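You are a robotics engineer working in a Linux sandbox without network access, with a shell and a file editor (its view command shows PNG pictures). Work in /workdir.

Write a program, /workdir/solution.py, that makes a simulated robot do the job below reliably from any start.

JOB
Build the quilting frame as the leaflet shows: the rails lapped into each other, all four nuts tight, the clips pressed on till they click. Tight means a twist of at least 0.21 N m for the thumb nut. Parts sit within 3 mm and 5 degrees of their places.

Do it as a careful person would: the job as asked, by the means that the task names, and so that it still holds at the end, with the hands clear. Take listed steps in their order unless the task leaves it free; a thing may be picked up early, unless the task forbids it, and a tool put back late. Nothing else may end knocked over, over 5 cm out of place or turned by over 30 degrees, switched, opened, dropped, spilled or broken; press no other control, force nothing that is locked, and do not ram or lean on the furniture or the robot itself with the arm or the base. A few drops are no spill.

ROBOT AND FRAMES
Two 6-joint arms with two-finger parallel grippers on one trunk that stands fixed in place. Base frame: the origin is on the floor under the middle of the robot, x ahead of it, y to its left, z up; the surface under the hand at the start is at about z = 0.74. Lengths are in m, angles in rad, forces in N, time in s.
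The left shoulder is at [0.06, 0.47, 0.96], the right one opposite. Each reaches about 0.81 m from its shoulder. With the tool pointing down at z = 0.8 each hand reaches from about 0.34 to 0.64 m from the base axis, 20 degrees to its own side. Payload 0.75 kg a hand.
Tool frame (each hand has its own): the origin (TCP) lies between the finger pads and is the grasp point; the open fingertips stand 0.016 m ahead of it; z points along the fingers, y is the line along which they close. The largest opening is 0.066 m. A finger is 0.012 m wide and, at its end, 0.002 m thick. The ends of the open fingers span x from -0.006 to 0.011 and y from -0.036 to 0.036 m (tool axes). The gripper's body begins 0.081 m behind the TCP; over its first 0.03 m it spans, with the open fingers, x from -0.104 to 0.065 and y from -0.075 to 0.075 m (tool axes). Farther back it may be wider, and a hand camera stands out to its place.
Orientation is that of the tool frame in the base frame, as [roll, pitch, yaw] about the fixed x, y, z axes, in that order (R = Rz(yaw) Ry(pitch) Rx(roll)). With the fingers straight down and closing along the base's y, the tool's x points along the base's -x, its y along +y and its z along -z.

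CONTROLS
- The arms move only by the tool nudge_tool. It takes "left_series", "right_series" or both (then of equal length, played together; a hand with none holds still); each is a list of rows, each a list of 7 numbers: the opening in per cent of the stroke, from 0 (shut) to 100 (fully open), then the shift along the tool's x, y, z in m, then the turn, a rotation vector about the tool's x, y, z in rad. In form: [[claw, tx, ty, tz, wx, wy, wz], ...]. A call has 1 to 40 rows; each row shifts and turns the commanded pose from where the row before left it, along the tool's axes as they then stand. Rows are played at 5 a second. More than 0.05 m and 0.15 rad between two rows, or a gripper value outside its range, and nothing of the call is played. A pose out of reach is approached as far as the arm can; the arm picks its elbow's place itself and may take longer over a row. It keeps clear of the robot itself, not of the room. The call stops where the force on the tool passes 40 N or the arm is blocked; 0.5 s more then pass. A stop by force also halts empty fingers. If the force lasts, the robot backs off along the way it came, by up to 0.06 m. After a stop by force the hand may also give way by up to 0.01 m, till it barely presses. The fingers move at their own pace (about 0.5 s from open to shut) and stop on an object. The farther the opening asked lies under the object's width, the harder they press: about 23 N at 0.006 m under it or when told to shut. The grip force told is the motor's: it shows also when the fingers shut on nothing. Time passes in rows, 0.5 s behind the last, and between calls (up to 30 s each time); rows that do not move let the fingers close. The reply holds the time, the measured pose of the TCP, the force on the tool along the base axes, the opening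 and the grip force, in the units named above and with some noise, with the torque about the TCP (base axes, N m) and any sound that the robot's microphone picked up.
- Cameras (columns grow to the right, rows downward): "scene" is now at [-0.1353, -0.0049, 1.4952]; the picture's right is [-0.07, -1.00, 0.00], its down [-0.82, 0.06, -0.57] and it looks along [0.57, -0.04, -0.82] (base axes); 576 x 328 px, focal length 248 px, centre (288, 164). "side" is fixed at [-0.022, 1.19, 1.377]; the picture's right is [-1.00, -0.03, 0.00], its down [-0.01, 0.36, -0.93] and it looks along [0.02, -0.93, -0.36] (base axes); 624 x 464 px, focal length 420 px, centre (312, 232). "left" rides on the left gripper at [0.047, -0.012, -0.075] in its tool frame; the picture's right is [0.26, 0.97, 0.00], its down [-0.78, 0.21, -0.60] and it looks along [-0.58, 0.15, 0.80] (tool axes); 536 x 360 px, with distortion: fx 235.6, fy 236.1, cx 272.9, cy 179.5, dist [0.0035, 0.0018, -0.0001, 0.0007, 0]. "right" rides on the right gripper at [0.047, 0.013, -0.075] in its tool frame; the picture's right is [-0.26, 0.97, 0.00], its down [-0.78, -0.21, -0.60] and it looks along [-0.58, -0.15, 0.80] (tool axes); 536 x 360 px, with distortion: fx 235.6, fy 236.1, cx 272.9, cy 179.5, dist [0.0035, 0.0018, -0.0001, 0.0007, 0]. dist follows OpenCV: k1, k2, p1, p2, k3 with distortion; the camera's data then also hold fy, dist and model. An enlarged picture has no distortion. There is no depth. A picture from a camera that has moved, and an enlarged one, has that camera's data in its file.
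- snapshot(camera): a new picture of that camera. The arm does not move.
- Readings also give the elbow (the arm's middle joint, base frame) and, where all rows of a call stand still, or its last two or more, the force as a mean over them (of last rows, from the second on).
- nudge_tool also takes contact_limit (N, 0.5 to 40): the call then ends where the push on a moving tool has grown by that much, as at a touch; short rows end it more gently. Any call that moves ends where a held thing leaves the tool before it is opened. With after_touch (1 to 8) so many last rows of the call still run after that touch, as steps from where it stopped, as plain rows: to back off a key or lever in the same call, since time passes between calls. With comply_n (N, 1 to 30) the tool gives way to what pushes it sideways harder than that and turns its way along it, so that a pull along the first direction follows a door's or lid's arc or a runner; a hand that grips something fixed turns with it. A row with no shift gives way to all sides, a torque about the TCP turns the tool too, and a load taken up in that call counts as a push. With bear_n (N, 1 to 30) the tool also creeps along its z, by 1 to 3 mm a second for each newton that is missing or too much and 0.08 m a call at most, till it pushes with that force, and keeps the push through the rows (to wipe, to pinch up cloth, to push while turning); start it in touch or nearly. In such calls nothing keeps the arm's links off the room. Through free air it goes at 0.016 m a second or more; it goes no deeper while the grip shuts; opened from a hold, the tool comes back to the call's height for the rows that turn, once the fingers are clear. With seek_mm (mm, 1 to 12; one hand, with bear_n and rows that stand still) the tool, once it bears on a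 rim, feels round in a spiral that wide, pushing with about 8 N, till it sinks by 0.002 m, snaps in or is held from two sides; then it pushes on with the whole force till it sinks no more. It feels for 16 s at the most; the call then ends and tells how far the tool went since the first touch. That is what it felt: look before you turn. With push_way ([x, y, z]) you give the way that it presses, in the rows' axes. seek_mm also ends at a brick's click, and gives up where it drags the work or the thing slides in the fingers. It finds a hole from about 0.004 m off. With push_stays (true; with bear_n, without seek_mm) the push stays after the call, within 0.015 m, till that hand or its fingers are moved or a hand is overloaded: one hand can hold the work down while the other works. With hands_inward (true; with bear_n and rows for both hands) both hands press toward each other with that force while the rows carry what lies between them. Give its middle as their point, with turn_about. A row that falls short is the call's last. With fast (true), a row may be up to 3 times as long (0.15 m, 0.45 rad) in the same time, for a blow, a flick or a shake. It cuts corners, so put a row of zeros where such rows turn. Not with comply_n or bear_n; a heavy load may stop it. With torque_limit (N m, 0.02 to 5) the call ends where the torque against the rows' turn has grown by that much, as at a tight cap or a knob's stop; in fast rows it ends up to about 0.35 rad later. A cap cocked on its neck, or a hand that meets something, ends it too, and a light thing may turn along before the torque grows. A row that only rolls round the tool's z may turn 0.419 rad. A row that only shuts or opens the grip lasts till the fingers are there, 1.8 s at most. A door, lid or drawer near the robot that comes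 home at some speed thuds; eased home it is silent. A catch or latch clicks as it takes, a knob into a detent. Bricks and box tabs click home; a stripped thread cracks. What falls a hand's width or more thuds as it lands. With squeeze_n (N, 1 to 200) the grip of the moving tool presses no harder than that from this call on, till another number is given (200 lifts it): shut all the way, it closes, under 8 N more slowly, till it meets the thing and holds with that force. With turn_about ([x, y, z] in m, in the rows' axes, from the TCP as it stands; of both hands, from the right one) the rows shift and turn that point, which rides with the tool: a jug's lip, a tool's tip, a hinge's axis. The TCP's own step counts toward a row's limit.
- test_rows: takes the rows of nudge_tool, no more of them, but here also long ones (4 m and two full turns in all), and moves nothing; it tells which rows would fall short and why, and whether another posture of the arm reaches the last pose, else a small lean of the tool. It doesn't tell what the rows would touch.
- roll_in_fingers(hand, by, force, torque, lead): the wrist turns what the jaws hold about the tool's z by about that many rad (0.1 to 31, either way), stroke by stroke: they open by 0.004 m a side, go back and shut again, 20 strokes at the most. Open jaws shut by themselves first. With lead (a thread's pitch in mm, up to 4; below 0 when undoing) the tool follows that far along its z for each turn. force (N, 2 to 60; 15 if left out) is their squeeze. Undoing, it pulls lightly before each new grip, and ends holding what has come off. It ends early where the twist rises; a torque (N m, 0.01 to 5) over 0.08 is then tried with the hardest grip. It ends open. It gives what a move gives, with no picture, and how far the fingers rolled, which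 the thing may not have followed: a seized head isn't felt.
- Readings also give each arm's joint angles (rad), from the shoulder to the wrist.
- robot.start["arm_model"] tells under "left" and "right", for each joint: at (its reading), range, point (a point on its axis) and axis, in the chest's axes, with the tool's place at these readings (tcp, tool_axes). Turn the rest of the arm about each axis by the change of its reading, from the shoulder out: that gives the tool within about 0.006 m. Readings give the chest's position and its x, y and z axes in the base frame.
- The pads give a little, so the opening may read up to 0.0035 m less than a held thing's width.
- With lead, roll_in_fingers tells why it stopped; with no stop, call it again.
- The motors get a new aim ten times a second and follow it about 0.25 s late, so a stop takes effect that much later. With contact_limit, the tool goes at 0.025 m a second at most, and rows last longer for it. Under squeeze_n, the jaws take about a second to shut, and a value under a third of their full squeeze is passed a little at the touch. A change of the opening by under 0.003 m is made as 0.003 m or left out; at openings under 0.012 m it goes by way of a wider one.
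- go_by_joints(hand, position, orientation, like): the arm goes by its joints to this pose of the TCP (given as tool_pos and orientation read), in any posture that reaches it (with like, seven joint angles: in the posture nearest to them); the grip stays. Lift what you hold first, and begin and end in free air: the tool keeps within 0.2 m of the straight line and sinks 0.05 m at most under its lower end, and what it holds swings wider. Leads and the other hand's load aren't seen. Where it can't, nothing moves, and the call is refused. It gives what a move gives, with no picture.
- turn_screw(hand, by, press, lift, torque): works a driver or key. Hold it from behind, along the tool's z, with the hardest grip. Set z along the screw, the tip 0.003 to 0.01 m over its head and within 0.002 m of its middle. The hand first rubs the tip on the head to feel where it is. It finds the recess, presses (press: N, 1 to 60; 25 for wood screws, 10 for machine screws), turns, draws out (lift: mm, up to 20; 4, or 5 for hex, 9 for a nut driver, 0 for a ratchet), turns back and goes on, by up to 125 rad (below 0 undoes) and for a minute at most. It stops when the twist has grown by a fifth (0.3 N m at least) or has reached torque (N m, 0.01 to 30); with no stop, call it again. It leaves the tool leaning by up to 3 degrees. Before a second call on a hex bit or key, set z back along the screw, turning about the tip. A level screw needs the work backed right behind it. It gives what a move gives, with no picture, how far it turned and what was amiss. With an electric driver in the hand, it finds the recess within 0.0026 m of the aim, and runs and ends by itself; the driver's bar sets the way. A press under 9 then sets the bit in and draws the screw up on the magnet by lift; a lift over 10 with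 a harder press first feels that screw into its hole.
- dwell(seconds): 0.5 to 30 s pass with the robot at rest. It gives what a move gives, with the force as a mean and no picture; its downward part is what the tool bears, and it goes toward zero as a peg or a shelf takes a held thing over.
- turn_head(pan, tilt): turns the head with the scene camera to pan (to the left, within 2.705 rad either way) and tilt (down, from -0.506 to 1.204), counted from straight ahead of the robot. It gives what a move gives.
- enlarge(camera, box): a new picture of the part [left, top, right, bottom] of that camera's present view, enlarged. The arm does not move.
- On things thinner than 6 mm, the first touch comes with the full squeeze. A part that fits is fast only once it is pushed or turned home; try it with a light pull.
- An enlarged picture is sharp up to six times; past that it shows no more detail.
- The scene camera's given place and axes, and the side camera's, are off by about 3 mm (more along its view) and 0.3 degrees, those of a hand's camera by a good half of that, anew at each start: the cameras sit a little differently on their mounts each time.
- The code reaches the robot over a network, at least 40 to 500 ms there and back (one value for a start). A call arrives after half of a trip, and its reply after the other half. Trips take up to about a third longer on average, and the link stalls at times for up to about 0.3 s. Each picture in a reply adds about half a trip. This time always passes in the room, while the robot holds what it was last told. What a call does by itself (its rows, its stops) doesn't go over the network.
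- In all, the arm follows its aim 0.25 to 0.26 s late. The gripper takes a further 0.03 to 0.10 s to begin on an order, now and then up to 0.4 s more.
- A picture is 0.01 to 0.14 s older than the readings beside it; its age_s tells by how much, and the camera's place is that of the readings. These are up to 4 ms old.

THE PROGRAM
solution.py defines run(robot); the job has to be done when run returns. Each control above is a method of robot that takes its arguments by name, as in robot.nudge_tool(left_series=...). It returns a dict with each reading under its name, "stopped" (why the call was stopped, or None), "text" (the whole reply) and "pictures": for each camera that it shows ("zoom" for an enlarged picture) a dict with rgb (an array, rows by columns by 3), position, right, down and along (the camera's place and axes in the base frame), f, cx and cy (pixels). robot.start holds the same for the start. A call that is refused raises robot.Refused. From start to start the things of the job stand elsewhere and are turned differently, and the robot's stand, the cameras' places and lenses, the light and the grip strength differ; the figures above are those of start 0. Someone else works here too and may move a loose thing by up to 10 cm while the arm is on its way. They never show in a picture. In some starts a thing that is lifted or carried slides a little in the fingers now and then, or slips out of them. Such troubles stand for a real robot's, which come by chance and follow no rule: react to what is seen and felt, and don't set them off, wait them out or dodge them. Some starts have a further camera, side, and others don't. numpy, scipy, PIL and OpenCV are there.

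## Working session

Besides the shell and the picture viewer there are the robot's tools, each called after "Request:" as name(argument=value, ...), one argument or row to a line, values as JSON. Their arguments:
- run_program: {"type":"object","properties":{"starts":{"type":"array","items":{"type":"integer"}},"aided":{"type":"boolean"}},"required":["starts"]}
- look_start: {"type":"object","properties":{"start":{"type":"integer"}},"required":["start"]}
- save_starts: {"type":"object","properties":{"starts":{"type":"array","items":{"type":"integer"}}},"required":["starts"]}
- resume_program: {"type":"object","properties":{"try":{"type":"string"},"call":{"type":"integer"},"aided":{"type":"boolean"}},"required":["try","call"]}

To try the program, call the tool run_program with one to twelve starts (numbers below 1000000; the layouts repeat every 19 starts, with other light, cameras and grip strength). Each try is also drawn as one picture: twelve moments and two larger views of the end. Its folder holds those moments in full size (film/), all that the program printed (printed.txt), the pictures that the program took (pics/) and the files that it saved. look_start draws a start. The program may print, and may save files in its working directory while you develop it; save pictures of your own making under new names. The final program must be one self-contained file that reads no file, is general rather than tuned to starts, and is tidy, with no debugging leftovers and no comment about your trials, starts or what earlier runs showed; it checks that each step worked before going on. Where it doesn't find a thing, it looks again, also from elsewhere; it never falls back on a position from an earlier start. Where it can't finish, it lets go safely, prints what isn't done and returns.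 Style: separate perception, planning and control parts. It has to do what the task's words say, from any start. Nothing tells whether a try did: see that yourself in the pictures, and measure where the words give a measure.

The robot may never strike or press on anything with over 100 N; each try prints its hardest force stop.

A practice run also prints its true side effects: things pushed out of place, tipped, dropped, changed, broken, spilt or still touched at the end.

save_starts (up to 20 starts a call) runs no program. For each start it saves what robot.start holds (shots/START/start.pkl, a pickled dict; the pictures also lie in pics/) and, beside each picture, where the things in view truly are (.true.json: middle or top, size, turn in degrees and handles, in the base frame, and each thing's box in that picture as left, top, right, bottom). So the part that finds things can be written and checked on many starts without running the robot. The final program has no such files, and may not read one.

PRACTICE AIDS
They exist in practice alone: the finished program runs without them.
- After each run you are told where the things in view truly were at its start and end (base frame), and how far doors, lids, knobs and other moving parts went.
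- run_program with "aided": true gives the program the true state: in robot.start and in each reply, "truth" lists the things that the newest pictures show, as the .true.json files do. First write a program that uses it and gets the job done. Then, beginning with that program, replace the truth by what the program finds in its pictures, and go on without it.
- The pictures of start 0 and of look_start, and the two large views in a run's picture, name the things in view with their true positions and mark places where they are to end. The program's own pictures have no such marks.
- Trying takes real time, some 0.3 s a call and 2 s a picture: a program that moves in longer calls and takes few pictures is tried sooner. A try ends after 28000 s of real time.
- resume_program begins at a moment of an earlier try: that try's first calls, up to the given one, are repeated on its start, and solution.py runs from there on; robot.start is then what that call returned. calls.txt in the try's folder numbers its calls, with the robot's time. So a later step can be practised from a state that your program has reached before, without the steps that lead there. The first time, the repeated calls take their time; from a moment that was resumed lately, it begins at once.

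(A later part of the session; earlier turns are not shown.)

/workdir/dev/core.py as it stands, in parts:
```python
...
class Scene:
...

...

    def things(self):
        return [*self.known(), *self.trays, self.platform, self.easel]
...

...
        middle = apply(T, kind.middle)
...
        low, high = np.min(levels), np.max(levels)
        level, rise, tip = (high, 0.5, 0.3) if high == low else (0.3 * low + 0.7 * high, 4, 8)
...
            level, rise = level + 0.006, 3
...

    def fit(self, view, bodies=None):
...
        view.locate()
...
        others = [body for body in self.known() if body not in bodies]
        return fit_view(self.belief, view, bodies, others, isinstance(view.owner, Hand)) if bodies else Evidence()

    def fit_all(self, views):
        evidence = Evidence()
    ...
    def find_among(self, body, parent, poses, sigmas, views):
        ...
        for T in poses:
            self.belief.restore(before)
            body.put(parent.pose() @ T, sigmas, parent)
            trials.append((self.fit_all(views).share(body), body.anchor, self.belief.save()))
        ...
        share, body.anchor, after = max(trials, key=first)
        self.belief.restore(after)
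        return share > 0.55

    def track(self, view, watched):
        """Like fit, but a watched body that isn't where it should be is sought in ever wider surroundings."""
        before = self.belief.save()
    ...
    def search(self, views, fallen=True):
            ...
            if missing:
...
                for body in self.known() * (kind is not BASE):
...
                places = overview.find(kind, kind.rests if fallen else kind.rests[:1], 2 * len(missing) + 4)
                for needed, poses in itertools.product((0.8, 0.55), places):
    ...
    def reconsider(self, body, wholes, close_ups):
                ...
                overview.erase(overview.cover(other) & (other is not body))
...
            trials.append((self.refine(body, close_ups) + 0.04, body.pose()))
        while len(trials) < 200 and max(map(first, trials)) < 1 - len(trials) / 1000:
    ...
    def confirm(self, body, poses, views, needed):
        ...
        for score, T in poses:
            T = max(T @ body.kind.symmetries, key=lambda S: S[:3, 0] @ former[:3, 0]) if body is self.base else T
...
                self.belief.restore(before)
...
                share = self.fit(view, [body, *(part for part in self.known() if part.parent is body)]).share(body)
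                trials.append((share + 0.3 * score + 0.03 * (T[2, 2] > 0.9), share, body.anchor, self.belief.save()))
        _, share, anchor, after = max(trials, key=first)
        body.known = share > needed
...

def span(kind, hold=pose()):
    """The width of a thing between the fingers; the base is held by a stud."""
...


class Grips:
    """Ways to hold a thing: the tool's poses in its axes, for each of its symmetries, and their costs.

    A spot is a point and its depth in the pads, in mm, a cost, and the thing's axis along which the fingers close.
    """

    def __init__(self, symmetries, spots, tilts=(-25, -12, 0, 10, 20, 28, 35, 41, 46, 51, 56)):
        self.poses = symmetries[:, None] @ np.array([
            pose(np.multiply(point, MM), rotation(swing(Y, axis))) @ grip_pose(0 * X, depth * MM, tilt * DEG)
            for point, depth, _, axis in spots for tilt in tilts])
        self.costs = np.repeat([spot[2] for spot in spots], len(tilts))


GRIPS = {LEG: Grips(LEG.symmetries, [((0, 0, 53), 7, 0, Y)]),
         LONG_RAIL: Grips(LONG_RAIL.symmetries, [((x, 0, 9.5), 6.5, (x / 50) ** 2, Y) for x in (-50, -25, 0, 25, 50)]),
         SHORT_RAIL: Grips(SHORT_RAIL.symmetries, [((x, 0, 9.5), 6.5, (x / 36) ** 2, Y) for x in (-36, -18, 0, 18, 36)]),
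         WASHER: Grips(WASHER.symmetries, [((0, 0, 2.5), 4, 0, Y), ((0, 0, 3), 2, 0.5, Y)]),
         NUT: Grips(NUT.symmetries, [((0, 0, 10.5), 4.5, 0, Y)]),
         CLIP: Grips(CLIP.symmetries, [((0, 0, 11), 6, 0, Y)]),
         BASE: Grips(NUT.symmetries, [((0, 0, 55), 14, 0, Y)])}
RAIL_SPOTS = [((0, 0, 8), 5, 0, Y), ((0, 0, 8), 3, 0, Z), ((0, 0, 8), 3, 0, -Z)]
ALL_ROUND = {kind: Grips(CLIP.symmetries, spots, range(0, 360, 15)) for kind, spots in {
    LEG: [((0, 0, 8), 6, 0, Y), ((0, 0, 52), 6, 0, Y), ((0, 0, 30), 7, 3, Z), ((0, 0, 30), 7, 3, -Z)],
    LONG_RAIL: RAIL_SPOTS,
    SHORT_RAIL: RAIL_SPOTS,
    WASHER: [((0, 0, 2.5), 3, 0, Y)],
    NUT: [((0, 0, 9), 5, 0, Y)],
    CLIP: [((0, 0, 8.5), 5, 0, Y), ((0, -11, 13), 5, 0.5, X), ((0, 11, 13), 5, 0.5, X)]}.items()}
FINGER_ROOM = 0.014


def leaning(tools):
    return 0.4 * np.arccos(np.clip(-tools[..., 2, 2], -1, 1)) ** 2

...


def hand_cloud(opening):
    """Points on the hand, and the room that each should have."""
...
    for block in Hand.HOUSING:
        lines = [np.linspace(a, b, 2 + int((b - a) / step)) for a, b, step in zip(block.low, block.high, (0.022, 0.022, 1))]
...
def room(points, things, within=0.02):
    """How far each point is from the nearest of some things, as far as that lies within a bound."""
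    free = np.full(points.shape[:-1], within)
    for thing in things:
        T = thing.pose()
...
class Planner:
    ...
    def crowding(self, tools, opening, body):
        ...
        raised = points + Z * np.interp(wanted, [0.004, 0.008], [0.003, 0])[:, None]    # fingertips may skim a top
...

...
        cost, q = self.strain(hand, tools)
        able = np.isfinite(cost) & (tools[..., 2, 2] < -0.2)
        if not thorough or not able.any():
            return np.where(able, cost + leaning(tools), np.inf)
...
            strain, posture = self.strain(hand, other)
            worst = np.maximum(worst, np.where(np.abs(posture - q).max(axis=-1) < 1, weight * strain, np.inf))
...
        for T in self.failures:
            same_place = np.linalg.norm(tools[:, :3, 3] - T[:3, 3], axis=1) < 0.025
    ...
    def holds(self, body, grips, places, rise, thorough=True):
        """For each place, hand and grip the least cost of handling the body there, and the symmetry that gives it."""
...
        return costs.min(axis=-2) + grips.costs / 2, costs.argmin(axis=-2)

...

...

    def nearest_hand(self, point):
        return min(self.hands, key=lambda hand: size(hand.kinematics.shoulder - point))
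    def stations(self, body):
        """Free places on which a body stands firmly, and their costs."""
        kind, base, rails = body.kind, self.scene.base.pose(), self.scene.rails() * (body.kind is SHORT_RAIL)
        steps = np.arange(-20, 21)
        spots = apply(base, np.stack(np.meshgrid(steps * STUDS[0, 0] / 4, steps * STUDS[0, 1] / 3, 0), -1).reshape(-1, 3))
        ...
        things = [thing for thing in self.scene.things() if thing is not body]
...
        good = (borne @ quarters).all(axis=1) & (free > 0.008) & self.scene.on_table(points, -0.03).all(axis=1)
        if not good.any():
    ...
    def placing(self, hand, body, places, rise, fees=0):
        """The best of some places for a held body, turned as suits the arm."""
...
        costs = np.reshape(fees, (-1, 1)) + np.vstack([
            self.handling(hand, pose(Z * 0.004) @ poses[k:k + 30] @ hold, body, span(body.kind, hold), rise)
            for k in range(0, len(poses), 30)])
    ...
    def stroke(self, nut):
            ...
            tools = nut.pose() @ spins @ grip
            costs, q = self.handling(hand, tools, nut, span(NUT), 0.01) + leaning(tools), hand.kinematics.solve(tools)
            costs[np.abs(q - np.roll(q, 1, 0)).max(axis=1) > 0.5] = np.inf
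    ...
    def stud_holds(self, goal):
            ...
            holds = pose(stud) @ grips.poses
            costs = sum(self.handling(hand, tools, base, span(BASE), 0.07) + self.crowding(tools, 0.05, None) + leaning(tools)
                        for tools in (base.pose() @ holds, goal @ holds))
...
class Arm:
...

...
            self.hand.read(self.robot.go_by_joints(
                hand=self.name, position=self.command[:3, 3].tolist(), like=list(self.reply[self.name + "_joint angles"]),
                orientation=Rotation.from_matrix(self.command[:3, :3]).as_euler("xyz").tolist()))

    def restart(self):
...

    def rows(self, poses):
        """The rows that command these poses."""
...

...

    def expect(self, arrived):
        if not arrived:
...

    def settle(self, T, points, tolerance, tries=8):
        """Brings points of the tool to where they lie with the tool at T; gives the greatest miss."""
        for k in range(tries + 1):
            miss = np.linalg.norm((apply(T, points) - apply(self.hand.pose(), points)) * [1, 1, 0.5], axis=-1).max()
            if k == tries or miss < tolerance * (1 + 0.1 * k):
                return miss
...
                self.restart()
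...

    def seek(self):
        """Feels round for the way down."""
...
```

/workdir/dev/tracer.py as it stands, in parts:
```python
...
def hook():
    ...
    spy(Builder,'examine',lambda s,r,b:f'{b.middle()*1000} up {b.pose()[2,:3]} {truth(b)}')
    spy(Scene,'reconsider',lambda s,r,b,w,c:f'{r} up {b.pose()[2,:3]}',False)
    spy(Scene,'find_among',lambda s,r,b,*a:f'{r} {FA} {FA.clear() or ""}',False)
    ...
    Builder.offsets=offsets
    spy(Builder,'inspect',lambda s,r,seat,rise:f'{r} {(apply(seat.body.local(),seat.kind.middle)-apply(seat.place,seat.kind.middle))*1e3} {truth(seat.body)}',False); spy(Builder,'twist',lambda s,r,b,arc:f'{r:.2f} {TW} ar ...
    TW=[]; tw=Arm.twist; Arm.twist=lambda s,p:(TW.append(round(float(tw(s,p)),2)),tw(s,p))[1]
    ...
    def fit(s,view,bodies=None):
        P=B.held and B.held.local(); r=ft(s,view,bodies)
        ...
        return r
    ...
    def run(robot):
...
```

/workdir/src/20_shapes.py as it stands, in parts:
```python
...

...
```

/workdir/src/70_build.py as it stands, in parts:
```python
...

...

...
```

```bash
cd /workdir; grep -c "ratings" src/70_build.py; cat > tmp/e1.py <<'EOF'
import sys; sys.path.insert(0,'tools')
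from ed import sub
sub('20_',
'''        self.height = self.extent[2]
''','''        self.height, self.small = self.extent[2], self.extent.max() < 0.05
''')
sub('42_',
'''    def things(self):''','''    def rails(self):
        return self.mounted(LONG_RAIL, SHORT_RAIL)

    def things(self):''',
'''    def lay(self, body, T...<>...    def fit_all(''','''    def lyings(self, kind, T, eye):
        """Where a loose thing may lie that shows from an eye as it would at T: the poses, each with its doubt."""
        middle = apply(T, kind.middle)
        way, bottom = (eye - middle) / (eye - middle)[2], middle[2] - np.abs(T[2, :3]) @ kind.extent / 2
        points = apply(T, kind.cloud()) + way * (TABLE + 0.008 - bottom)
        levels = [TABLE] if kind is BASE else [self.levels(points, margin=margin) for margin in (-0.004, 0.004)]
        low, high = np.min(levels), np.max(levels)
        level, rise, tip = (high, 0.5, 0.3) if high == low else (0.3 * low + 0.7 * high, 4, 8)
        if kind is WASHER:      # it may sit on a peg's collar
            level, rise = level + 0.006, 3
        tips = tip * np.minimum(1, 0.04 / (np.abs(T[[1, 0], :3]) @ kind.extent))
        yield shifted(T, way * (level - bottom)), doubt([3, 3, rise], [*tips, 6 * min(1, 0.08 / kind.extent[0])])
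        on_rail = shifted(T, way * (RAIL_TOP - bottom))
        if kind.small and room(apply(on_rail, [kind.middle]), self.rails(), 0.03)[0] < middle[2] - bottom + 0.002:
            yield on_rail, doubt(4, 5)

    def fit(self, view, bodies=None):
        """Fits some things, or all known ones but the loose ones far off, to a picture; gives the evidence."""
        view.locate()
        far = [body for body in self.loose() if view.depth(body.middle()) / view.focal[0] > 1.8 * MM]
        bodies = bodies or [body for body in self.known() if body not in far]
        others = [body for body in self.known() if body not in bodies]
        return fit_view(self.belief, view, bodies, others, isinstance(view.owner, Hand)) if bodies else Evidence()

''',
'''        self.belief.restore(after)
        return evidence
''','''        self.belief.restore(after)
        for body in self.loose():
            body.doubtful |= evidence.sought[body] > 15 and evidence.share(body) < 0.2
        return evidence
''',
'''                for body in self.known() * (kind is not BASE):
                    overview.erase(overview.cover(body), ["plate"] if body is self.base else None)
''','''                supports = [self.base, *self.rails()] if kind.small else [self.base]
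                for body in self.known() * (kind is not BASE):
                    overview.erase(overview.cover(body), ["plate"] if body in supports else None)
''',
'''            starts += [(T, overview.eye)...<>...            trials.append((self.refine(body, close_ups) + 0.04''',
'''            for _, T in overview.poses_at(kind, kind.rests, overview.cell(middle).round().astype(int)):
                starts += self.lyings(kind, T, overview.eye)
        for start in starts:
            body.put(*start)
''',
'''        self.trials = trials
''','',
'return share > 0.6','return share > 0.5',
'''            self.belief.restore(before)
            T = max(T @ body.kind.symmetries...<>...        _, share, anchor, after''',
'''            T = max(T @ body.kind.symmetries, key=lambda S: S[:3, 0] @ former[:3, 0]) if body is self.base else T
            for lying in self.lyings(body.kind, T, view.eye):
                self.belief.restore(before)
                body.put(*lying)
                share = self.fit(view, [body, *(part for part in self.known() if part.parent is body)]).share(body)
                trials.append((share + 0.3 * score + 0.03 * (T[2, 2] > 0.9), share, body.anchor, self.belief.save()))
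''')
sub('20_','TABLE = 0.74\n','TABLE, RAIL_TOP = 0.74, 0.836\n')

sub('50_',
'''class Grips:
    """Ways...<>...def leaning(''','''def span(kind, hold=pose()):
    """The width of a thing between the fingers; the base is held by a stud."""
    return 0.008 if kind is BASE else kind.extent[np.argmax(np.abs(hold[..., :3, 1]), axis=-1)]


class Grips:
    """Ways to hold a thing: the tool's poses in its axes, for each of its symmetries, and their costs.

    A spot is a point and its depth in the pads, in mm, a cost, and the thing's axis along which the fingers close.
    """

    def __init__(self, symmetries, spots, tilts=(-25, -12, 0, 10, 20, 28, 35, 41, 46, 51, 56)):
        self.poses = symmetries[:, None] @ np.array([
            pose(np.multiply(point, MM), rotation(swing(Y, axis))) @ grip_pose(0 * X, depth * MM, tilt * DEG)
            for point, depth, _, axis in spots for tilt in tilts])
        self.costs = np.repeat([spot[2] for spot in spots], len(tilts))


GRIPS = {LEG: Grips(LEG.symmetries, [((0, 0, 53), 7, 0, Y)]),
         LONG_RAIL: Grips(LONG_RAIL.symmetries, [((x, 0, 9.5), 6.5, (x / 50) ** 2, Y) for x in (-50, -25, 0, 25, 50)]),
         SHORT_RAIL: Grips(SHORT_RAIL.symmetries, [((x, 0, 9.5), 6.5, (x / 36) ** 2, Y) for x in (-36, -18, 0, 18, 36)]),
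         WASHER: Grips(WASHER.symmetries, [((0, 0, 2.5), 4, 0, Y), ((0, 0, 3), 2, 0.5, Y)]),
         NUT: Grips(NUT.symmetries, [((0, 0, 10.5), 4.5, 0, Y)]),
         CLIP: Grips(CLIP.symmetries, [((0, 0, 11), 6, 0, Y)]),
         BASE: Grips(NUT.symmetries, [((0, 0, 55), 14, 0, Y)])}
RAIL_SPOTS = [((0, 0, 8), 5, 0, Y), ((0, 0, 8), 3, 0, Z), ((0, 0, 8), 3, 0, -Z)]
ALL_ROUND = {kind: Grips(CLIP.symmetries, spots, range(0, 360, 15)) for kind, spots in {
    LEG: [((0, 0, 8), 6, 0, Y), ((0, 0, 52), 6, 0, Y), ((0, 0, 30), 7, 3, Z), ((0, 0, 30), 7, 3, -Z)],
    LONG_RAIL: RAIL_SPOTS,
    SHORT_RAIL: RAIL_SPOTS,
    WASHER: [((0, 0, 2.5), 3, 0, Y)],
    NUT: [((0, 0, 9), 5, 0, Y)],
    CLIP: [((0, 0, 8.5), 5, 0, Y), ((0, -11, 13), 5, 0.5, X), ((0, 11, 13), 5, 0.5, X)]}.items()}
FINGER_ROOM = 0.014


''',
'''def hand_cloud(opening):...<>...    for block in Hand.HOUSING:''','''def hand_blocks(opening):
    """Boxes that fill the hand but for its fingertips."""
    finger = [((-6, 11), (1, 8), (-10, 4)), ((-14, 17), (3, 17), (-35, -10)), ((-24, 26), (6, 32), (-70, -35))]
    return Hand.HOUSING + [Block(xs, side * np.add(ys, opening / 2 / MM), zs, DARK) for xs, ys, zs in finger for side in (-1, 1)]


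def hand_cloud(opening):
    """Points on the hand, and the room that each should have."""
    tip, neck, root = np.array([[(-2, 0, 16), (7.5, 0, 16), (7.5, 3.5, 16), (-2, 3.5, 16)],
                                [(-25, 6, -46), (27, 6, -46), (24, 30, -46), (-20, 30, -46)],
                                [(-24, 8, -65), (27, 8, -65), (24, 44, -65), (-8, 44, -65)]]) * MM
    points = on_fingers(np.vstack([tip + share * (neck - tip) for share in (0, 0.1, 0.25, 0.42, 0.6, 0.8, 1)] + [root]), opening)
''',
'''        free = np.minimum(room(raised...<>...        able = np.isfinite(cost)''',
'''        others, loose = [thing for thing in self.scene.things() if thing is not body], self.scene.loose()
        firm = np.minimum(room(raised, [thing for thing in others if thing not in loose]), raised[..., 2] - TABLE)
        free = np.minimum(room(raised, [thing for thing in others if thing in loose]), firm)
        lack, jam = (1 - free / wanted).max(axis=-1).clip(0), (wanted / 4 - firm).max(axis=-1).clip(0) / MM
        studs = apply_all(np.linalg.inv(tools) @ self.scene.base.pose(), np.vstack(np.linspace(STUDS, STUDS - Z * 0.08, 8)))
        impaled = np.min([block.distance(studs).min(axis=-1) for block in hand_blocks(opening)], axis=0) < 0.005
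        return np.where(((wanted - free).max(axis=-1) > 0.011) | (jam > 3) | impaled, np.inf, 5 * lack ** 2 + 3 * jam)

    def handling(self, hand, tools, body, widths, rise, thorough=True):
        """The cost of taking or leaving a body, so wide, with the tool at these poses, with the ways in and out."""
        cost, q = self.strain(hand, tools)
''',
'''        tools, q, worst = tools[able]...<>...        for T in self.failures:''',
'''        tools, q, worst, widths = tools[able], q[able], cost[able], np.broadcast_to(widths, able.shape)[able]
        behind = [tools @ pose(-Z * self.APPROACH * share) for share in (0, 0.2, 0.4, 0.7, 1)]
        for other, weight in ((pose(Z * rise) @ tools, 1), (behind[2], 0.5), (behind[4], 0.3)):
            strain, posture = self.strain(hand, other)
            worst = np.maximum(worst, np.where(np.abs(posture - q).max(axis=-1) < 1, weight * strain, np.inf))
        for width in np.unique(widths):
            chosen, opening = widths == width, width + FINGER_ROOM
            upward = [np.minimum(8, self.crowding(pose(Z * lift) @ tools[chosen], opening, body)) for lift in (0.025, 0.05)]
            worst[chosen] += np.max([self.crowding(T[chosen], opening, body) for T in behind] + upward, axis=0)
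''',
'''        tools = places[..., None, None, :, :] @ grips.poses
        costs = np.stack([self.handling(hand, tools, body, rise, thorough) for hand in self.hands], -3)
''','''        tools, widths = places[..., None, None, :, :] @ grips.poses, span(body.kind, grips.poses)
        costs = np.stack([self.handling(hand, tools, body, widths, rise, thorough) for hand in self.hands], -3)
''',
'''    def nearest_hand(''','''    def way_out(self, hand, body):
        """Where a hand goes first with a body: straight up, or back the way it came where a rail hangs over it."""
        points = np.vstack([apply(hand.pose(), hand_cloud(hand.width)[0]), apply(body.pose(), body.kind.cloud())])
        if room(np.linspace(points + Z * 0.01, points + Z * 0.08, 8), self.scene.rails()).min() > 0:
            return shifted(hand.pose(), Z * 0.035)
        return shifted(hand.pose() @ pose(-Z * self.APPROACH), Z * 0.004)

    def nearest_hand(''',
'''self.scene.base.pose(), self.scene.mounted(LONG_RAIL, SHORT_RAIL)
''','''self.scene.base.pose(), self.scene.rails() * (body.kind is SHORT_RAIL)
''',
'''        free = room(apply_all(places, foot + Z * 0.02), things).min(axis=1)
''','''        free = np.minimum(room(apply_all(places, foot + Z * 0.02), things),
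                          room(apply_all(places, foot + Z * 0.068), self.scene.rails())).min(axis=1)
''',
'''        poses = np.reshape(places, (-1, 1, 4, 4)) @ body.kind.symmetries
''','''        poses, hold = np.reshape(places, (-1, 1, 4, 4)) @ body.kind.symmetries, inverse(body.local())
''',
'''poses[k:k + 30] @ inverse(body.local()), body, rise)''','''poses[k:k + 30] @ hold, body, span(body.kind, hold), rise)''',
'self.handling(hand, tools, nut, 0.01)','self.handling(hand, tools, nut, span(NUT), 0.01)',
'self.handling(hand, tools, base, 0.07)','self.handling(hand, tools, base, span(BASE), 0.07)')

sub('60_',
'''    def restart(self):...<>...    def rows(''','''    def affirm(self):
        """Gives the robot the commanded pose outright, as the errors of rows add up."""
        with contextlib.suppress(self.robot.Refused):
            self.hand.read(self.robot.go_by_joints(
                hand=self.name, position=self.command[:3, 3].tolist(), like=list(self.reply[self.name + "_joint angles"]),
                orientation=Rotation.from_matrix(self.command[:3, :3]).as_euler("xyz").tolist()))

    def restart(self):
        """Commands the pose that the hand has, so that it presses on nothing."""
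        self.aim, self.trim = self.hand.q, np.zeros(6)
        self.command = self.kinematics.forward(self.aim + self.lag(self.aim))
        self.affirm()

''',
'''    def line(self, T...<>...    def seek(''','''    def line(self, T, step=0.006):
        return self.follow(self.straight(T, step))

    def expect(self, arrived):
        if not arrived:
            raise Trouble("the arm was stopped: " + self.reply["stopped"])

    def settle(self, T, points, tolerance, tries=8):
        """Brings points of the tool to where they lie with the tool at T; gives the greatest miss."""
        for k in range(tries + 1):
            miss = np.linalg.norm((apply(T, points) - apply(self.hand.pose(), points)) * [1, 1, 0.5], axis=-1).max()
            if k == tries or miss < tolerance * (1 + 0.1 * k):
                return miss
            self.aim, self.trim = self.hand.q, self.trim + 0.5 * (self.aim - self.hand.q)
            if np.abs(self.trim).max() > 0.03:
                self.restart()
            self.expect(self.line(T))

''')

sub('70_',
'(Trouble, robot.Refused, ValueError)','(Trouble, robot.Refused, ValueError, IndexError, cv2.error)',
'''            self.arm = self.arms[hand]
            self.arm.restart()
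''','''            self.arm = self.arms[hand]
''',
'''            arm.opening = Arm.STROKE
        self.expect(''','''            arm.opening = Arm.STROKE
        arm.restart()
        self.expect(''',
'def move(self, T, step=0.02)','def move(self, T, step=0.006)',
'''        if not arrived:
            raise Trouble("the arm was stopped: " + self.arm.reply["stopped"])
''','''        self.arm.expect(arrived)
''',
'''            if evidence.share(body, 1) < 0.4:
''','''            if evidence.share(body, 1) < 0.4:
                body.doubtful = True
''',
'''                self.look_round([target])

''','''                self.look_round([target])
        if not body.known:
            self.scene.phantoms.clear()

''',
'''        middle, sightings = body.middle(), []...<>...            self.scene.phantoms.append(''','''        middle, wholes, close_ups = body.middle(), [], []
        for hand in self.viewpoints(middle):
            wholes.append(self.cameras.whole(hand).kept())
            close_ups.append(self.cameras.close_up(hand, apply(body.pose(), body.kind.corners), 0.03).kept())
        body.doubtful = False
        if wholes and not self.scene.reconsider(body, wholes, close_ups):
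''',
'''    def survey(self):''','''    def find_base(self):
        """Finds the base anew, as it may have been pushed."""
        self.base.loosen(self.base.freedom())
        self.scene.track(self.cameras.close_up(self.cameras.head, apply(self.base.pose(), BASE.corners), 0.03), [self.base])

    def survey(self):''',
'''        self.travel(body.pose() @ hold @ pose(-Z * Planner.APPROACH))...<>...        T = body.pose() @ hold
''','''        planned = apply(body.pose(), body.kind.marks)
        self.travel(body.pose() @ hold @ pose(-Z * Planner.APPROACH))
        narrow = np.clip(span(body.kind, hold) + FINGER_ROOM, 0.034, Arm.STROKE)
        for gap, arm.opening in ((Planner.APPROACH, Arm.STROKE), (0.055, narrow), (0.03, narrow)):
            if gap < Planner.APPROACH:
                self.move(body.pose() @ hold @ pose(-Z * gap))
            self.look(*watched)
            if body in self.scene.loose() and np.abs(apply(body.pose(), body.kind.corners) - planned).max() > 0.007:
                body.doubtful = True
                raise Trouble(f"the {body.kind.name} doesn't lie as it seemed to")
''',
'''planned = apply(body.pose(), body.kind.marks)''','''planned = apply(body.pose(), body.kind.corners)''',
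'self.move(T @ pose(-Z * MM), 0.006)','self.move(T @ pose(-Z * MM))',
'self.move(shifted(hand.pose(), Z * 0.035), 0.007)','self.move(self.planner.way_out(hand, body))',
'pose(-Z * 0.045), 0.012)','pose(-Z * 0.045))',
'''@ inverse(body.local()), 0.008)''','''@ inverse(body.local()))''',
'''short), 0.008)''','''short))''',
'''Z * 0.004), 0.008)''','''Z * 0.004))''',
'''Z * 0.03), 0.008)''','''Z * 0.03))''',
'''                arm.seek()
''','''                arm.seek()
                self.find_base()
''',
'''for T in poses]))

    def inspect(self, seat):...<>...        seat.body = None
        body.lose()''','''for T in poses]))
        self.find_base()

    def inspect(self, seat, rise):
        """Tells whether a part that was let go sits at its place, and less than so high above its seat."""
        body, kind = seat.body, seat.kind
        hands = itertools.chain([self.arm.hand] if self.arm else [], self.viewpoints(apply(self.base.pose() @ seat.place, kind.middle)))
        for hand, reach in zip(hands, (1, 1, 2, 4)):
            self.find_base()
            corners = apply(self.base.pose() @ seat.place, kind.corners)
            views = [self.cameras.close_up(hand, corners, 0.08), *self.side_views(corners)]
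            if self.scene.find_among(body, self.base, seat.perches(), kind.doubt(seat.place, 0.8 * reach, reach), views):
                offsets = apply(body.local(), kind.corners) - apply(seat.place, kind.corners)
                shift = offsets.mean(axis=0)
                if shift[2] > -0.002:
                    return size(shift[:2]) < 0.0028 and (shift[2] if kind.round else offsets[:, 2].max()) < rise
''',
'if not seat.clicked and self.inspect(seat) > MM:','if not seat.clicked and not self.inspect(seat, MM):',
'if seat.clicked or self.inspect(seat) < seat.rise + 0.002:','if seat.clicked or self.inspect(seat, seat.rise + 0.002):',
'doubt([0.6, 0.6, 0.3], 0) + seat.body.swings(seat.place, 0.4)','seat.kind.doubt(seat.place, [0.6, 0.6, 0.3], 0.4)',
'''            self.arm.grip(span(NUT) + FINGER_ROOM)
''','''            self.arm.grip(span(NUT) + FINGER_ROOM)
            self.arm.affirm()
''',
'''            self.arm.settle(nut.pose() @ arc[0], self.PADS, MM, 3)
''','''            if self.arm.settle(nut.pose() @ arc[0], self.PADS, MM, 4) > 0.003:
                raise Trouble("the fingers don't get round the nut")
''',
'if attempt == 9:','if attempt == 14:')
sub('/workdir/dev/tracer.py',
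'''lambda s,r,b,w,c:f'{r} up {b.pose()[2,:3]} {b.ratings} {(lambda x:(s.fit(c,[b]),s.belief.restore(x)))(s.belief.save()) and ""}',False)''',
'''lambda s,r,b,w,c:f'{r} up {b.pose()[2,:3]}',False)''',
"not in('track','confirm')","not in('track','confirm','refine')",
"lambda s,r,seat:f'{r*1e3:.1f} {truth(seat.body)}'","lambda s,r,seat,rise:f'{r} {(apply(seat.body.local(),seat.kind.middle)-apply(seat.place,seat.kind.middle))*1e3} {truth(seat.body)}'",
"(Trouble,robot.Refused,ValueError)","(Trouble,robot.Refused,ValueError,IndexError,cv2.error)")
EOF
cp -r src tmp/src_pre32 2>/dev/null; python3 tmp/e1.py && python3 build.py && python3 -c "import sys; sys.path.insert(0,'dev'); import core" && sed -n '/def approach/,/def close_on/p' src/70_build.py
```

```text
1
    def approach(self, body, hold):
        """Brings the open fingers round a body, looking again at each stage."""
        arm, watched = self.arm, [self.base, body] if body.parent else [body]
        planned = apply(body.pose(), body.kind.corners)
        self.travel(body.pose() @ hold @ pose(-Z * Planner.APPROACH))
        narrow = np.clip(span(body.kind, hold) + FINGER_ROOM, 0.034, Arm.STROKE)
        for gap, arm.opening in ((Planner.APPROACH, Arm.STROKE), (0.055, narrow), (0.03, narrow)):
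            if gap < Planner.APPROACH:
                self.move(body.pose() @ hold @ pose(-Z * gap))
            self.look(*watched)
            if body in self.scene.loose() and np.abs(apply(body.pose(), body.kind.corners) - planned).max() > 0.007:
                body.doubtful = True
                raise Trouble(f"the {body.kind.name} doesn't lie as it seemed to")
        T = body.pose() @ hold
        arm.settle(T @ pose(-Z * 0.025), self.PADS, 0.0012, 4)
        self.move(T @ pose(-Z * MM))
        if size(apply(arm.hand.pose(), self.PADS) - apply(T, self.PADS)) > 0.006 or arm.settle(T, self.PADS, MM, 3) > 0.003:
            self.planner.failures.append(T)
            raise Trouble(f"the fingers don't get round the {body.kind.name}")

    def close_on(self, body, hold=pose()):
```

```bash
cd /workdir; cat > tmp/e2.py <<'EOF'
import sys; sys.path.insert(0,'tools')
from ed import sub
sub('70_','''        narrow = np.clip(...<>...            self.look(*watched)''','''        arm.opening = np.clip(span(body.kind, hold) + FINGER_ROOM, 0.034, Arm.STROKE)
        for gap in (0.055, 0.03, 0.025):
''','''as it seemed to")
''','''as it seemed to")
            self.move(body.pose() @ hold @ pose(-Z * gap))
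''')
sub('/workdir/tmp/plan.py',"tilt=lambda","def lay(S,b,T): b.put(next(S.lyings(b.kind,T,apply(T,b.kind.middle)+Z))[0],doubt(1,1))\ntilt=lambda")
sub('/workdir/tmp/right.py',"S.lay(b,kind.resting(p,rng.uniform(0,6.3),R),1,1)","lay(S,b,kind.resting(p,rng.uniform(0,6.3),R))")
sub('/workdir/tmp/smoke.py',"from plan import scene","from plan import scene,lay as lay_down","s.lay(a,a.kind","lay_down(s,a,a.kind","(a.kind.extent[0]<.1)]),1,1)","(a.kind.extent[0]<.1)]))")
EOF
python3 tmp/e2.py; python3 build.py; (python3 tmp/plan.py 0 1 2 3 4 5 6 7 8 9 > tmp/p1.txt 2>&1 & python3 tmp/plan.py 10 11 12 13 14 15 16 17 18 > tmp/p2.txt 2>&1; wait); cat tmp/p1.txt tmp/p2.txt | grep -v "^[0-9]*:" | sed -E 's/\([^)]*\)/>/g; s/ [0-3]\.[0-9][LR]-?[0-9]+( |~)/ \1/g; s/ [0-3]\.[0-9][LR]-?[0-9]+( |~)/ \1/g; s/  */ /g' | cut -c1-330
```

```text
 | le | lo 3.2L28>R-12 | sh 4.2L28>R20 | wa | th ~r41x13 ~r0x25 ~r0x25 ~r0x25 | cl 59s
 | le | lo 2.8L-12>R0 | sh | wa | th ~l28x17 ~l0x25 ~r0x25 ~r0x25 | cl 57s
 | le | lo 2.9L10>R0 | sh | wa | th ~l28x13 ~r20x17 ~r0x25 ~r0x25 | cl 3.1R0>R0 55s
 | le | lo 3.4L20>R0 | sh 4.0L-25>R20 | wa | th ~r41x13 ~r0x25 ~r0x25 ~r0x25 | cl 57s
 | le | lo 3.3L20>R10 | sh 4.7L20>R46 | wa | th ~l46x9 ~r35x17 ~l0x25 ~r0x25 | cl 3.1R0>R0 49s
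Traceback >:
 File "/workdir/tmp/plan.py", line 12, in <module>
 S,H=scene>; P=Planner>; t0=time.time>; out=f'{n}: {P.remoteness>):.1f}'
 ~~~~~^^^
 File "/workdir/tmp/plan.py", line 4, in scene
 f=glob.glob>[0]; c=f'tmp/scene{n}.pkl'
 ~~~~~~~~~~~~~~~~~~~~~~~~~~~~~~~~~~~~~~~~~~^^^
IndexError: list index out of range
 | le | lo | sh 4.6L20>R41 | wa | th ~l28x17 ~l0x25 ~r10x25 ~r0x25 | cl 5.9R-12>L-12 62s
Traceback >:
 File "/workdir/tmp/plan.py", line 12, in <module>
 S,H=scene>; P=Planner>; t0=time.time>; out=f'{n}: {P.remoteness>):.1f}'
 ~~~~~^^^
 File "/workdir/tmp/plan.py", line 4, in scene
 f=glob.glob>[0]; c=f'tmp/scene{n}.pkl'
 ~~~~~~~~~~~~~~~~~~~~~~~~~~~~~~~~~~~~~~~~~~^^^
IndexError: list index out of range
```

```bash
cd /workdir; ls tmp/scene*.pkl | tr '\n' ' '; ls -d runs/031* runs/029* | tr '\n' ' '; python3 -m cProfile -s tottime tmp/plan.py 4 | head -22 | cut -c1-220
```

```text
tmp/scene0.pkl tmp/scene1.pkl tmp/scene10.pkl tmp/scene16.pkl tmp/scene2.pkl tmp/scene3.pkl tmp/scene4.pkl runs/029_start0 runs/029_start1 runs/029_start10 runs/029_start16 runs/029_start2 runs/029_start4 runs/031_start0 runs/031_start1 runs/031_start10 runs/031_start14 runs/031_start15 runs/031_start16 runs/031_start3 runs/031_start4 runs/031_start5 runs/031_start6 runs/031_start7 runs/031_start8 4: 157.1 drag [20, -12] [-0.09 -0.08] turn -12 -> 16.3 maxR 0.70
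    | le 1.0R46 0.2R20 0.1R20 0.3R28 | lo 3.3L20(0.40,-0.04,20)R10 0.6L20 | sh 4.7L20(0.40,-0.04,96)R46 0.3L20 | wa 0.9R41 0.1R20 0.0R10 0.0R0 | th 0.8R46~l46x9 0.1R20~r35x17 0.1R10~l0x25 0.2R20~r0x25 | cl 2.7R35 1.8R-25
         7131707 function calls (7058240 primitive calls) in 49.557 seconds

   Ordered by: internal time

   ncalls  tottime  percall  cumtime  percall filename:lineno(function)
     6255   20.115    0.003   31.706    0.005 core.py:1314(room)
   462550   15.707    0.000   15.707    0.000 {method 'reduce' of 'numpy.ufunc' objects}
    36557    2.083    0.000   11.172    0.000 core.py:256(distance)
     6272    1.184    0.000    1.207    0.000 core.py:1329(apply_all)
    14207    1.026    0.000    1.762    0.000 core.py:224(distance)
     3112    0.785    0.000   42.080    0.014 core.py:1350(crowding)
    54592    0.627    0.000    3.817    0.000 _linalg.py:2623(norm)
   109756    0.561    0.000    0.561    0.000 {Rodrigues}
    83527    0.510    0.000    0.523    0.000 core.py:68(apply)
   284458    0.448    0.000    0.619    0.000 _twodim_base_impl.py:176(eye)
   284454    0.375    0.000    0.993    0.000 core.py:58(pose)
    95006    0.346    0.000    1.229    0.000 core.py:88(moved)
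     2700    0.334    0.000    0.529    0.000 core.py:140(solve)
    40508    0.317    0.000    0.500    0.000 function_base.py:26(linspace)
    95006    0.293    0.000    1.816    0.000 core.py:456(local)
```

```bash
cd /workdir; cat > tmp/e3.py <<'EOF'
import sys; sys.path.insert(0,'tools')
from ed import sub
sub('50_','''    free = np.full(points.shape[:-1], within)
''','''    free, (x, y, z) = np.full(points.shape[:-1], within), np.moveaxis(points, -1, 0).copy()
''','''        low, high = thing.kind.bounds(T)...<>...        if near.any():''','''        low, high = np.add(thing.kind.bounds(T), [[-within], [within]])
        near = (x > low[0]) & (x < high[0]) & (y > low[1]) & (y < high[1]) & (z < high[2])
''')
sub('/workdir/tmp/plan.py','''def scene(n):
''','''def scene(n):
    if not glob.glob(f'runs/01[69]_start{n}/log.pkl'):
        d=sorted(glob.glob(f'runs/*_start{n}'))[-1]; k=next(l.split()[0] for l in open(d+'/trace.txt') if '== fill' in l)
        B=loads(open(f'{d}/cp/{k}.pkl','rb').read()); return B.scene,list(B.arms)
''')
EOF
python3 tmp/e3.py; python3 build.py; (python3 tmp/plan.py 5 6 7 8 > tmp/p1.txt 2>&1 & python3 tmp/plan.py 14 15 16 > tmp/p2.txt 2>&1; wait); cat tmp/p1.txt tmp/p2.txt | grep -v "^[0-9]*:" | sed -E 's/\([^)]*\)/>/g; s/ [0-3]\.[0-9][LR]-?[0-9]+( |~)/ \1/g; s/ [0-3]\.[0-9][LR]-?[0-9]+( |~)/ \1/g; s/  */ /g' | cut -c1-330
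```

```text
 | le | lo | sh 3.5L0>R20 | wa | th ~l35x13 ~r0x25 ~r0x25 ~r0x25 | cl 3.2R-30>R0 37s
 | le | lo | sh | wa | th ~l0x25 ~l0x25 ~r0x25 ~r0x25 | cl 2.7R-12>L0 4.1R15>R0 38s
 | le | lo 3.0L10>R0 | sh | wa | th ~r41x13 ~r10x17 ~r0x25 ~r0x25 | cl 30s
 | le | lo | sh | wa | th ~l0x25 ~l0x25 ~r0x25 ~r0x25 | cl 2.7R-12>L0 3.1R0>R0 35s
 | le | lo | sh 4.6L46>R10 | wa | th ~r41x13 ~r0x25 ~r0x25 ~r0x25 | cl 32s
 | le | lo 5.6L41>R0 | sh 4.0L-25>R35 | wa | th ~r41x13 ~r20x17 ~r0x25 ~r0x25 | cl 28s
 | le | lo 2.9L10>R10 | sh | wa | th ~l28x13 ~r28x17 ~l0x25 ~r0x25 | cl 28s
```

```bash
cd /workdir; (timeout 560 python3 tmp/right.py 4 0 8 > tmp/p1.txt 2>&1 & timeout 560 python3 tmp/right.py 16 10 14 > tmp/p2.txt 2>&1; wait); cat tmp/p1.txt tmp/p2.txt | grep "^[0-9]" | sed -E 's/ end \[.*//; s/  */ /g' | cut -c1-130
```

```text
4 leg [-1 0 0] infL-115 at [ 0.73 -0.29 0.75] yaw -106 seat [-0.11 -0.07]
4 leg [-1 0 0] 5.3R-39 7.2s
4 leg [-1 0 0] 4.3R30>-60(up1.0) 1.0R46 1.1s
4 long rail [ 0 0 -1] infL155 at [0.38 0.26 0.75] yaw -98 seat [ 0. -0.07]
4 long rail [ 0 -1 0] 9.4L-30>-30(up0.0) 6.3L0>0(up0.7) 3.3L20>20(up1.0) 0.1R10 28.7s
4 long rail [0 1 0] 6.5L0>0(up0.7) 0.5L28 8.5s
4 short rail [ 0 0 -1] infL155 at [0.71 0.52 0.75] yaw -104 seat [-0.11 0. ]
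4 short rail [ 0 -1 0] 6.2L0>0(up0.7) 4.8L20>20(up1.0) 1.0R46 9.3s
4 short rail [0 1 0] 6.2L0>0(up0.7) 4.8L20>20(up1.0) 1.0R46 9.7s
4 thumb nut [ 0 0 -1] infL155 at [ 0.58 -0.45 0.75] yaw 32 seat [-0.11 0.07]
4 thumb nut [-1 0 0] 1.7R-34 0.2s
4 thumb nut [1 0 0] infL65 at [ 0.62 -0.43 0.76] yaw -57 seat [-0.11 -0.07]
4 clip [ 0 0 -1] 9.8R0>0(up-1.0) 7.2R45>-45(up0.0) 3.9R15>-37(up0.8) 0.0R0 9.3s
4 clip [ 0 -1 0] 4.5R0>55(up0.8) 0.1R10 0.6s
4 clip [0 1 0] 3.7R-45>45(up1.0) 2.6R35 0.7s
4 clip [-1 0 0] 4.0R15>-37(up0.8) 1.2R35 1.6s
4 clip [1 0 0] 3.7R-49 2.1s
0 leg [-1 0 0] 1.1R-39 0.2s
0 leg [-1 0 0] 5.7R0>0(up0.0) 0.7R-39 5.8s
0 leg [-1 0 0] 0.7R-39 0.2s
0 long rail [ 0 0 -1] infL155 at [0.3 0.05 0.75] yaw -107 seat [0. 0.07]
0 long rail [ 0 -1 0] 7.9L15>15(up0.7) 1.5L20 23.0s
0 long rail [0 1 0] 8.4L15>15(up0.7) 3.5L20>20(up1.0) 0.1R0 25.2s
0 short rail [ 0 0 -1] infL155 at [0.5 0.31 0.75] yaw -172 seat [-0.11 0. ]
0 short rail [ 0 -1 0] 6.3L0>0(up0.7) 4.0L-25>-25(up1.0) 0.2R20 11.7s
0 short rail [0 1 0] 6.3L0>0(up0.7) 0.4L-25 10.3s
0 thumb nut [ 0 0 -1] 23.3R-15>-15(up-1.0) 22.2R0>0(up-1.0) 22.1R0>0(up-1.0) 22.1R0>0(up-1.0) 22.1R0>0(up-1.0) 22.1R0>0(up-1.0) at
0 thumb nut [-1 0 0] 7.0R15>15(up0.0) 0.7R-39 1.0s
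0 thumb nut [1 0 0] 0.6R-39 0.2s
0 clip [ 0 0 -1] 12.7R0>0(up-1.0) 7.1R45>-45(up0.0) 3.9R15>-37(up0.8) 0.3R20 5.7s
0 clip [ 0 -1 0] 4.5R15>-40(up0.8) 0.2R20 1.5s
0 clip [0 1 0] 3.7R-45>45(up1.0) 0.3R20 0.9s
0 clip [-1 0 0] 4.1R30>-22(up0.8) 0.1R0 1.2s
0 clip [1 0 0] 7.3R-15>-15(up0.0) 3.3R-45>45(up1.0) 0.3R20 2.8s
8 leg [-1 0 0] 1.6R-34 0.2s
8 leg [-1 0 0] 3.7R30>-60(up1.0) 1.1R46 3.0s
8 leg [-1 0 0] 6.2R30>30(up0.0) 0.8R-34 6.1s
8 long rail [ 0 0 -1] infL155 at [0.46 0.21 0.75] yaw -1 seat [0. 0.07]
8 long rail [ 0 -1 0] 6.6L0>0(up0.7) 0.0L0 13.7s
8 long rail [0 1 0] 7.3L0>0(up0.7) 0.3L10 10.4s
8 short rail [ 0 0 -1] infL155 at [0.4 0.6 0.75] yaw -35 seat [0.11 0. ]
8 short rail [ 0 -1 0] 6.3L0>0(up0.7) 0.0L0 10.9s
8 short rail [0 1 0] 6.3L0>0(up0.7) 0.0L0 9.2s
8 thumb nut [ 0 0 -1] 10.9R30>30(up-1.0) 7.8R45>-45(up0.0) 0.7R-34 6.1s
8 thumb nut [-1 0 0] 4.0R-15>50(up0.9) 0.8R41 0.7s
8 thumb nut [1 0 0] 0.7R-39 0.2s
8 clip [ 0 0 -1] 9.1R-15>-15(up-1.0) 6.5R45>-45(up0.0) 3.2R-45>45(up1.0) 0.3R20 17.5s
8 clip [ 0 -1 0] 3.6R-45>45(up1.0) 2.7R0>0(up1.0) 0.1L0 4.2s
8 clip [0 1 0] 5.5R15>-40(up0.8) 0.0R0 6.4s
8 clip [-1 0 0] 3.8R15>-37(up0.8) 0.0R0 3.9s
8 clip [1 0 0] 2.3R-44 0.1s
160
16 leg [-1 0 0] 1.3R-39 0.2s
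16 leg [-1 0 0] 1.4R-34 0.2s
16 leg [-1 0 0] 2.1R-34 0.2s
16 long rail [ 0 0 -1] infL155 at [0.44 0.19 0.75] yaw 164 seat [0. 0.07]
16 long rail [ 0 -1 0] 9.8L-15>-15(up0.0) 6.4L0>0(up0.7) 0.3R20 36.6s
16 long rail [0 1 0] 6.4L0>0(up0.7) 0.2L20 12.6s
16 short rail [ 0 0 -1] infL155 at [0.58 0.29 0.76] yaw 28 seat [-0.11 0. ]
16 short rail [ 0 -1 0] 6.4L0>0(up0.7) 0.0L10 9.0s
16 short rail [0 1 0] 6.2L0>0(up0.7) 2.1L46 9.6s
16 thumb nut [ 0 0 -1] 7.0R45>-45(up0.0) 0.7R-34 1.7s
16 thumb nut [-1 0 0] 0.6R-39 0.2s
16 thumb nut [1 0 0] 0.7R-34 0.1s
16 clip [ 0 0 -1] 6.5R-30>60(up0.0) 2.2R-44 1.9s
16 clip [ 0 -1 0] 4.3R-30>25(up0.8) 1.5R35 1.7s
16 clip [0 1 0] 3.6R-45>45(up1.0) 0.0R0 0.6s
16 clip [-1 0 0] 5.8R15>15(up0.0) 2.2R-44 2.1s
16 clip [1 0 0] 3.5R45>-45(up1.0) 0.0R0 1.7s
10 leg [-1 0 0] infL-115 at [ 0.76 -0.31 0.75] yaw 100 seat [-0.11 -0.07]
10 leg [-1 0 0] 6.4R-34 1.2s
10 leg [-1 0 0] infL-115 at [ 0.74 -0.22 0.76] yaw -19 seat [-0.11 -0.07]
10 long rail [ 0 0 -1] infL155 at [0.68 0.17 0.75] yaw 15 seat [ 0. -0.07]
10 long rail [ 0 -1 0] 7.9L0>0(up0.7) 0.8R28 20.3s
10 long rail [0 1 0] 6.2L0>0(up0.7) 0.0R10 9.9s
10 short rail [ 0 0 -1] infL155 at [0.61 0.46 0.75] yaw 15 seat [0.11 0. ]
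10 short rail [ 0 -1 0] 6.2L0>0(up0.7) 0.1L0 10.1s
10 short rail [0 1 0] 7.9L15>15(up0.7) 4.8L20>20(up1.0) 0.9R41 17.0s
10 thumb nut [ 0 0 -1] 12.2R0>0(up-1.0) 10.7R15>15(up-1.0) 10.7R15>15(up-1.0) 10.7R15>15(up-1.0) 10.7R15>15(up-1.0) 10.7R15>15(up-
10 thumb nut [-1 0 0] 6.8R30>30(up0.0) 0.6R-44 1.8s
10 thumb nut [1 0 0] 0.6R-39 0.1s
10 clip [ 0 0 -1] 12.9R0>0(up-1.0) 7.2R45>-45(up0.0) 4.0R0>52(up0.8) 0.6R28 8.9s
10 clip [ 0 -1 0] 4.6R0>55(up0.8) 5.0R-12>-12(up1.0) 1.9L-12 7.8s
10 clip [0 1 0] 3.6R-45>45(up1.0) 1.1R28 0.6s
10 clip [-1 0 0] 3.8R-15>37(up0.8) 0.1R0 1.6s
10 clip [1 0 0] 3.2R-45>45(up1.0) 0.6R28 0.8s
14 leg [-1 0 0] 0.9R-39 0.1s
14 leg [-1 0 0] infL-115 at [ 0.74 -0.39 0.75] yaw -4 seat [-0.11 -0.07]
14 leg [-1 0 0] 3.8R-15>75(up1.0) 0.4R35 2.6s
14 long rail [ 0 0 -1] infL155 at [0.5 0.35 0.75] yaw 176 seat [ 0. -0.07]
14 long rail [ 0 -1 0] 7.8L0>0(up0.7) 4.0L-25>-25(up1.0) 0.2R20 10.3s
14 long rail [0 1 0] 6.4L0>0(up0.7) 2.7L56 6.3s
14 short rail [ 0 0 -1] infL155 at [0.54 0.23 0.76] yaw -166 seat [-0.11 0. ]
14 short rail [ 0 -1 0] 6.5L0>0(up0.7) 1.0L20 7.6s
14 short rail [0 1 0] 7.8L0>0(up0.7) 0.8L20 11.6s
14 thumb nut [ 0 0 -1] infL155 at [ 0.52 -0.56 0.75] yaw -10 seat [ 0.11 -0.07]
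14 thumb nut [-1 0 0] infL-115 at [ 0.64 -0.39 0.76] yaw -34 seat [-0.11 -0.07]
14 thumb nut [1 0 0] 0.7R-34 0.1s
14 clip [ 0 0 -1] 13.0R0>0(up-1.0) 7.4R45>-45(up0.0) 4.1R0>52(up0.8) 0.2R20 6.6s
14 clip [ 0 -1 0] 4.3R15>-40(up0.8) 0.3R20 1.0s
14 clip [0 1 0] 4.4R15>-40(up0.8) 0.0R0 1.0s
14 clip [-1 0 0] 4.1R15>-37(up0.8) 0.2R20 1.3s
14 clip [1 0 0] 4.3R0>52(up0.8) 0.0R0 1.6s
146
```

```bash
cd /workdir; cat > tmp/e4.py <<'EOF'
import sys; sys.path.insert(0,'tools')
from ed import sub
sub('50_','''fingers close.
    """

    def __init__(self, symmetries, spots, tilts=(-25, -12, 0, 10, 20, 28, 35, 41, 46, 51, 56)):
''','''fingers close.
    At places where the thing isn't yet, the symmetries are gone through in strides.
    """

    def __init__(self, symmetries, spots, tilts=(-25, -12, 0, 10, 20, 28, 35, 41, 46, 51, 56), stride=1):
''','''        self.costs = np.repeat([spot[2] for spot in spots], len(tilts))''','''        self.costs, self.stride = np.repeat([spot[2] for spot in spots], len(tilts)), stride''',
'''Grips(CLIP.symmetries, spots, range(0, 360, 15)) for''','''Grips(kind.symmetries, spots, range(0, 360, 15), 18 if kind.round else 1) for''',
'''[((0, 0, 8), 6, 0, Y), ((0, 0, 52), 6, 0, Y), ((0, 0, 30), 7, 3, Z), ((0, 0, 30), 7, 3, -Z)]''','''[((0, 0, 52), 6, 0, Y), ((0, 0, 30), 7, 3, Z)]''',
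'''    def holds(self, body, grips, places, rise, thorough=True):''','''    def holds(self, body, grips, places, rise, stride=1, thorough=True):''',
'''places[..., None, None, :, :] @ grips.poses, span(body.kind, grips.poses)''','''places[..., None, None, :, :] @ grips.poses[::stride], span(body.kind, grips.poses[0])''',
'''places[k:k + 30], 0, False)''','''places[k:k + 30], 0, grips.stride, False)''',
'''                costs[k], checked[k] = self.holds(body, grips, places[k], rise if goals[k] else 0.04)[0].ravel(), True
''','''                costs[k] = self.holds(body, grips, places[k], rise if goals[k] else 0.04, grips.stride)[0].ravel()
            checked[chain] = True
''')
EOF
python3 tmp/e4.py; python3 build.py; sed -i 's/for R in kind.rests\[1:\]\*(3 if kind is LEG else 1):/for R in kind.rests[1:]*(3 if kind is LEG else 1)*(kind.round or not os.environ.get("ROUND")):/' tmp/right.py; (ROUND=1 timeout 560 python3 tmp/right.py 4 0 8 > tmp/p1.txt 2>&1 & ROUND=1 timeout 560 python3 tmp/right.py 16 10 14 > tmp/p2.txt 2>&1; wait); cat tmp/p1.txt tmp/p2.txt | grep "^[0-9]" | sed -E 's/ end \[.*//; s/  */ /g' | cut -c1-130
```

```text
16 leg [-1 0 0] 1.3R-39 0.2s
16 leg [-1 0 0] 1.4R-34 0.2s
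16 leg [-1 0 0] 2.1R-34 0.2s
16 thumb nut [ 0 0 -1] 7.0R45>-45(up0.0) 8.3R0>0(up0.0) 0.7R-39 3.5s
16 thumb nut [-1 0 0] 4.0R-15>50(up0.9) 0.9R46 0.9s
16 thumb nut [1 0 0] 0.8R-34 0.1s
```

```bash
cd /workdir; tail -8 tmp/p1.txt | cut -c1-200
```

```text
Traceback (most recent call last):
  File "/workdir/tmp/right.py", line 24, in <module>
    G=GRIPS[kind]; out+=f' at {b.middle()} yaw {heading(b.pose()[:3,2]+b.pose()[:3,0])/DEG:.0f} seat {seat.place[:2,3]} end {P.holds(b,G,shifted(S.base.pose()@seat.place,Z*.004),seat.entry+.015)[0].ro
                                                                                                                                                                                                        
  File "/workdir/dev/core.py", line 1386, in holds
    tools, widths = places[..., None, None, :, :] @ grips.poses[::stride], span(body.kind, grips.poses[0])
                                                    ~~~~~~~~~~~^^^^^^^^^^
ValueError: slice step cannot be zero
```

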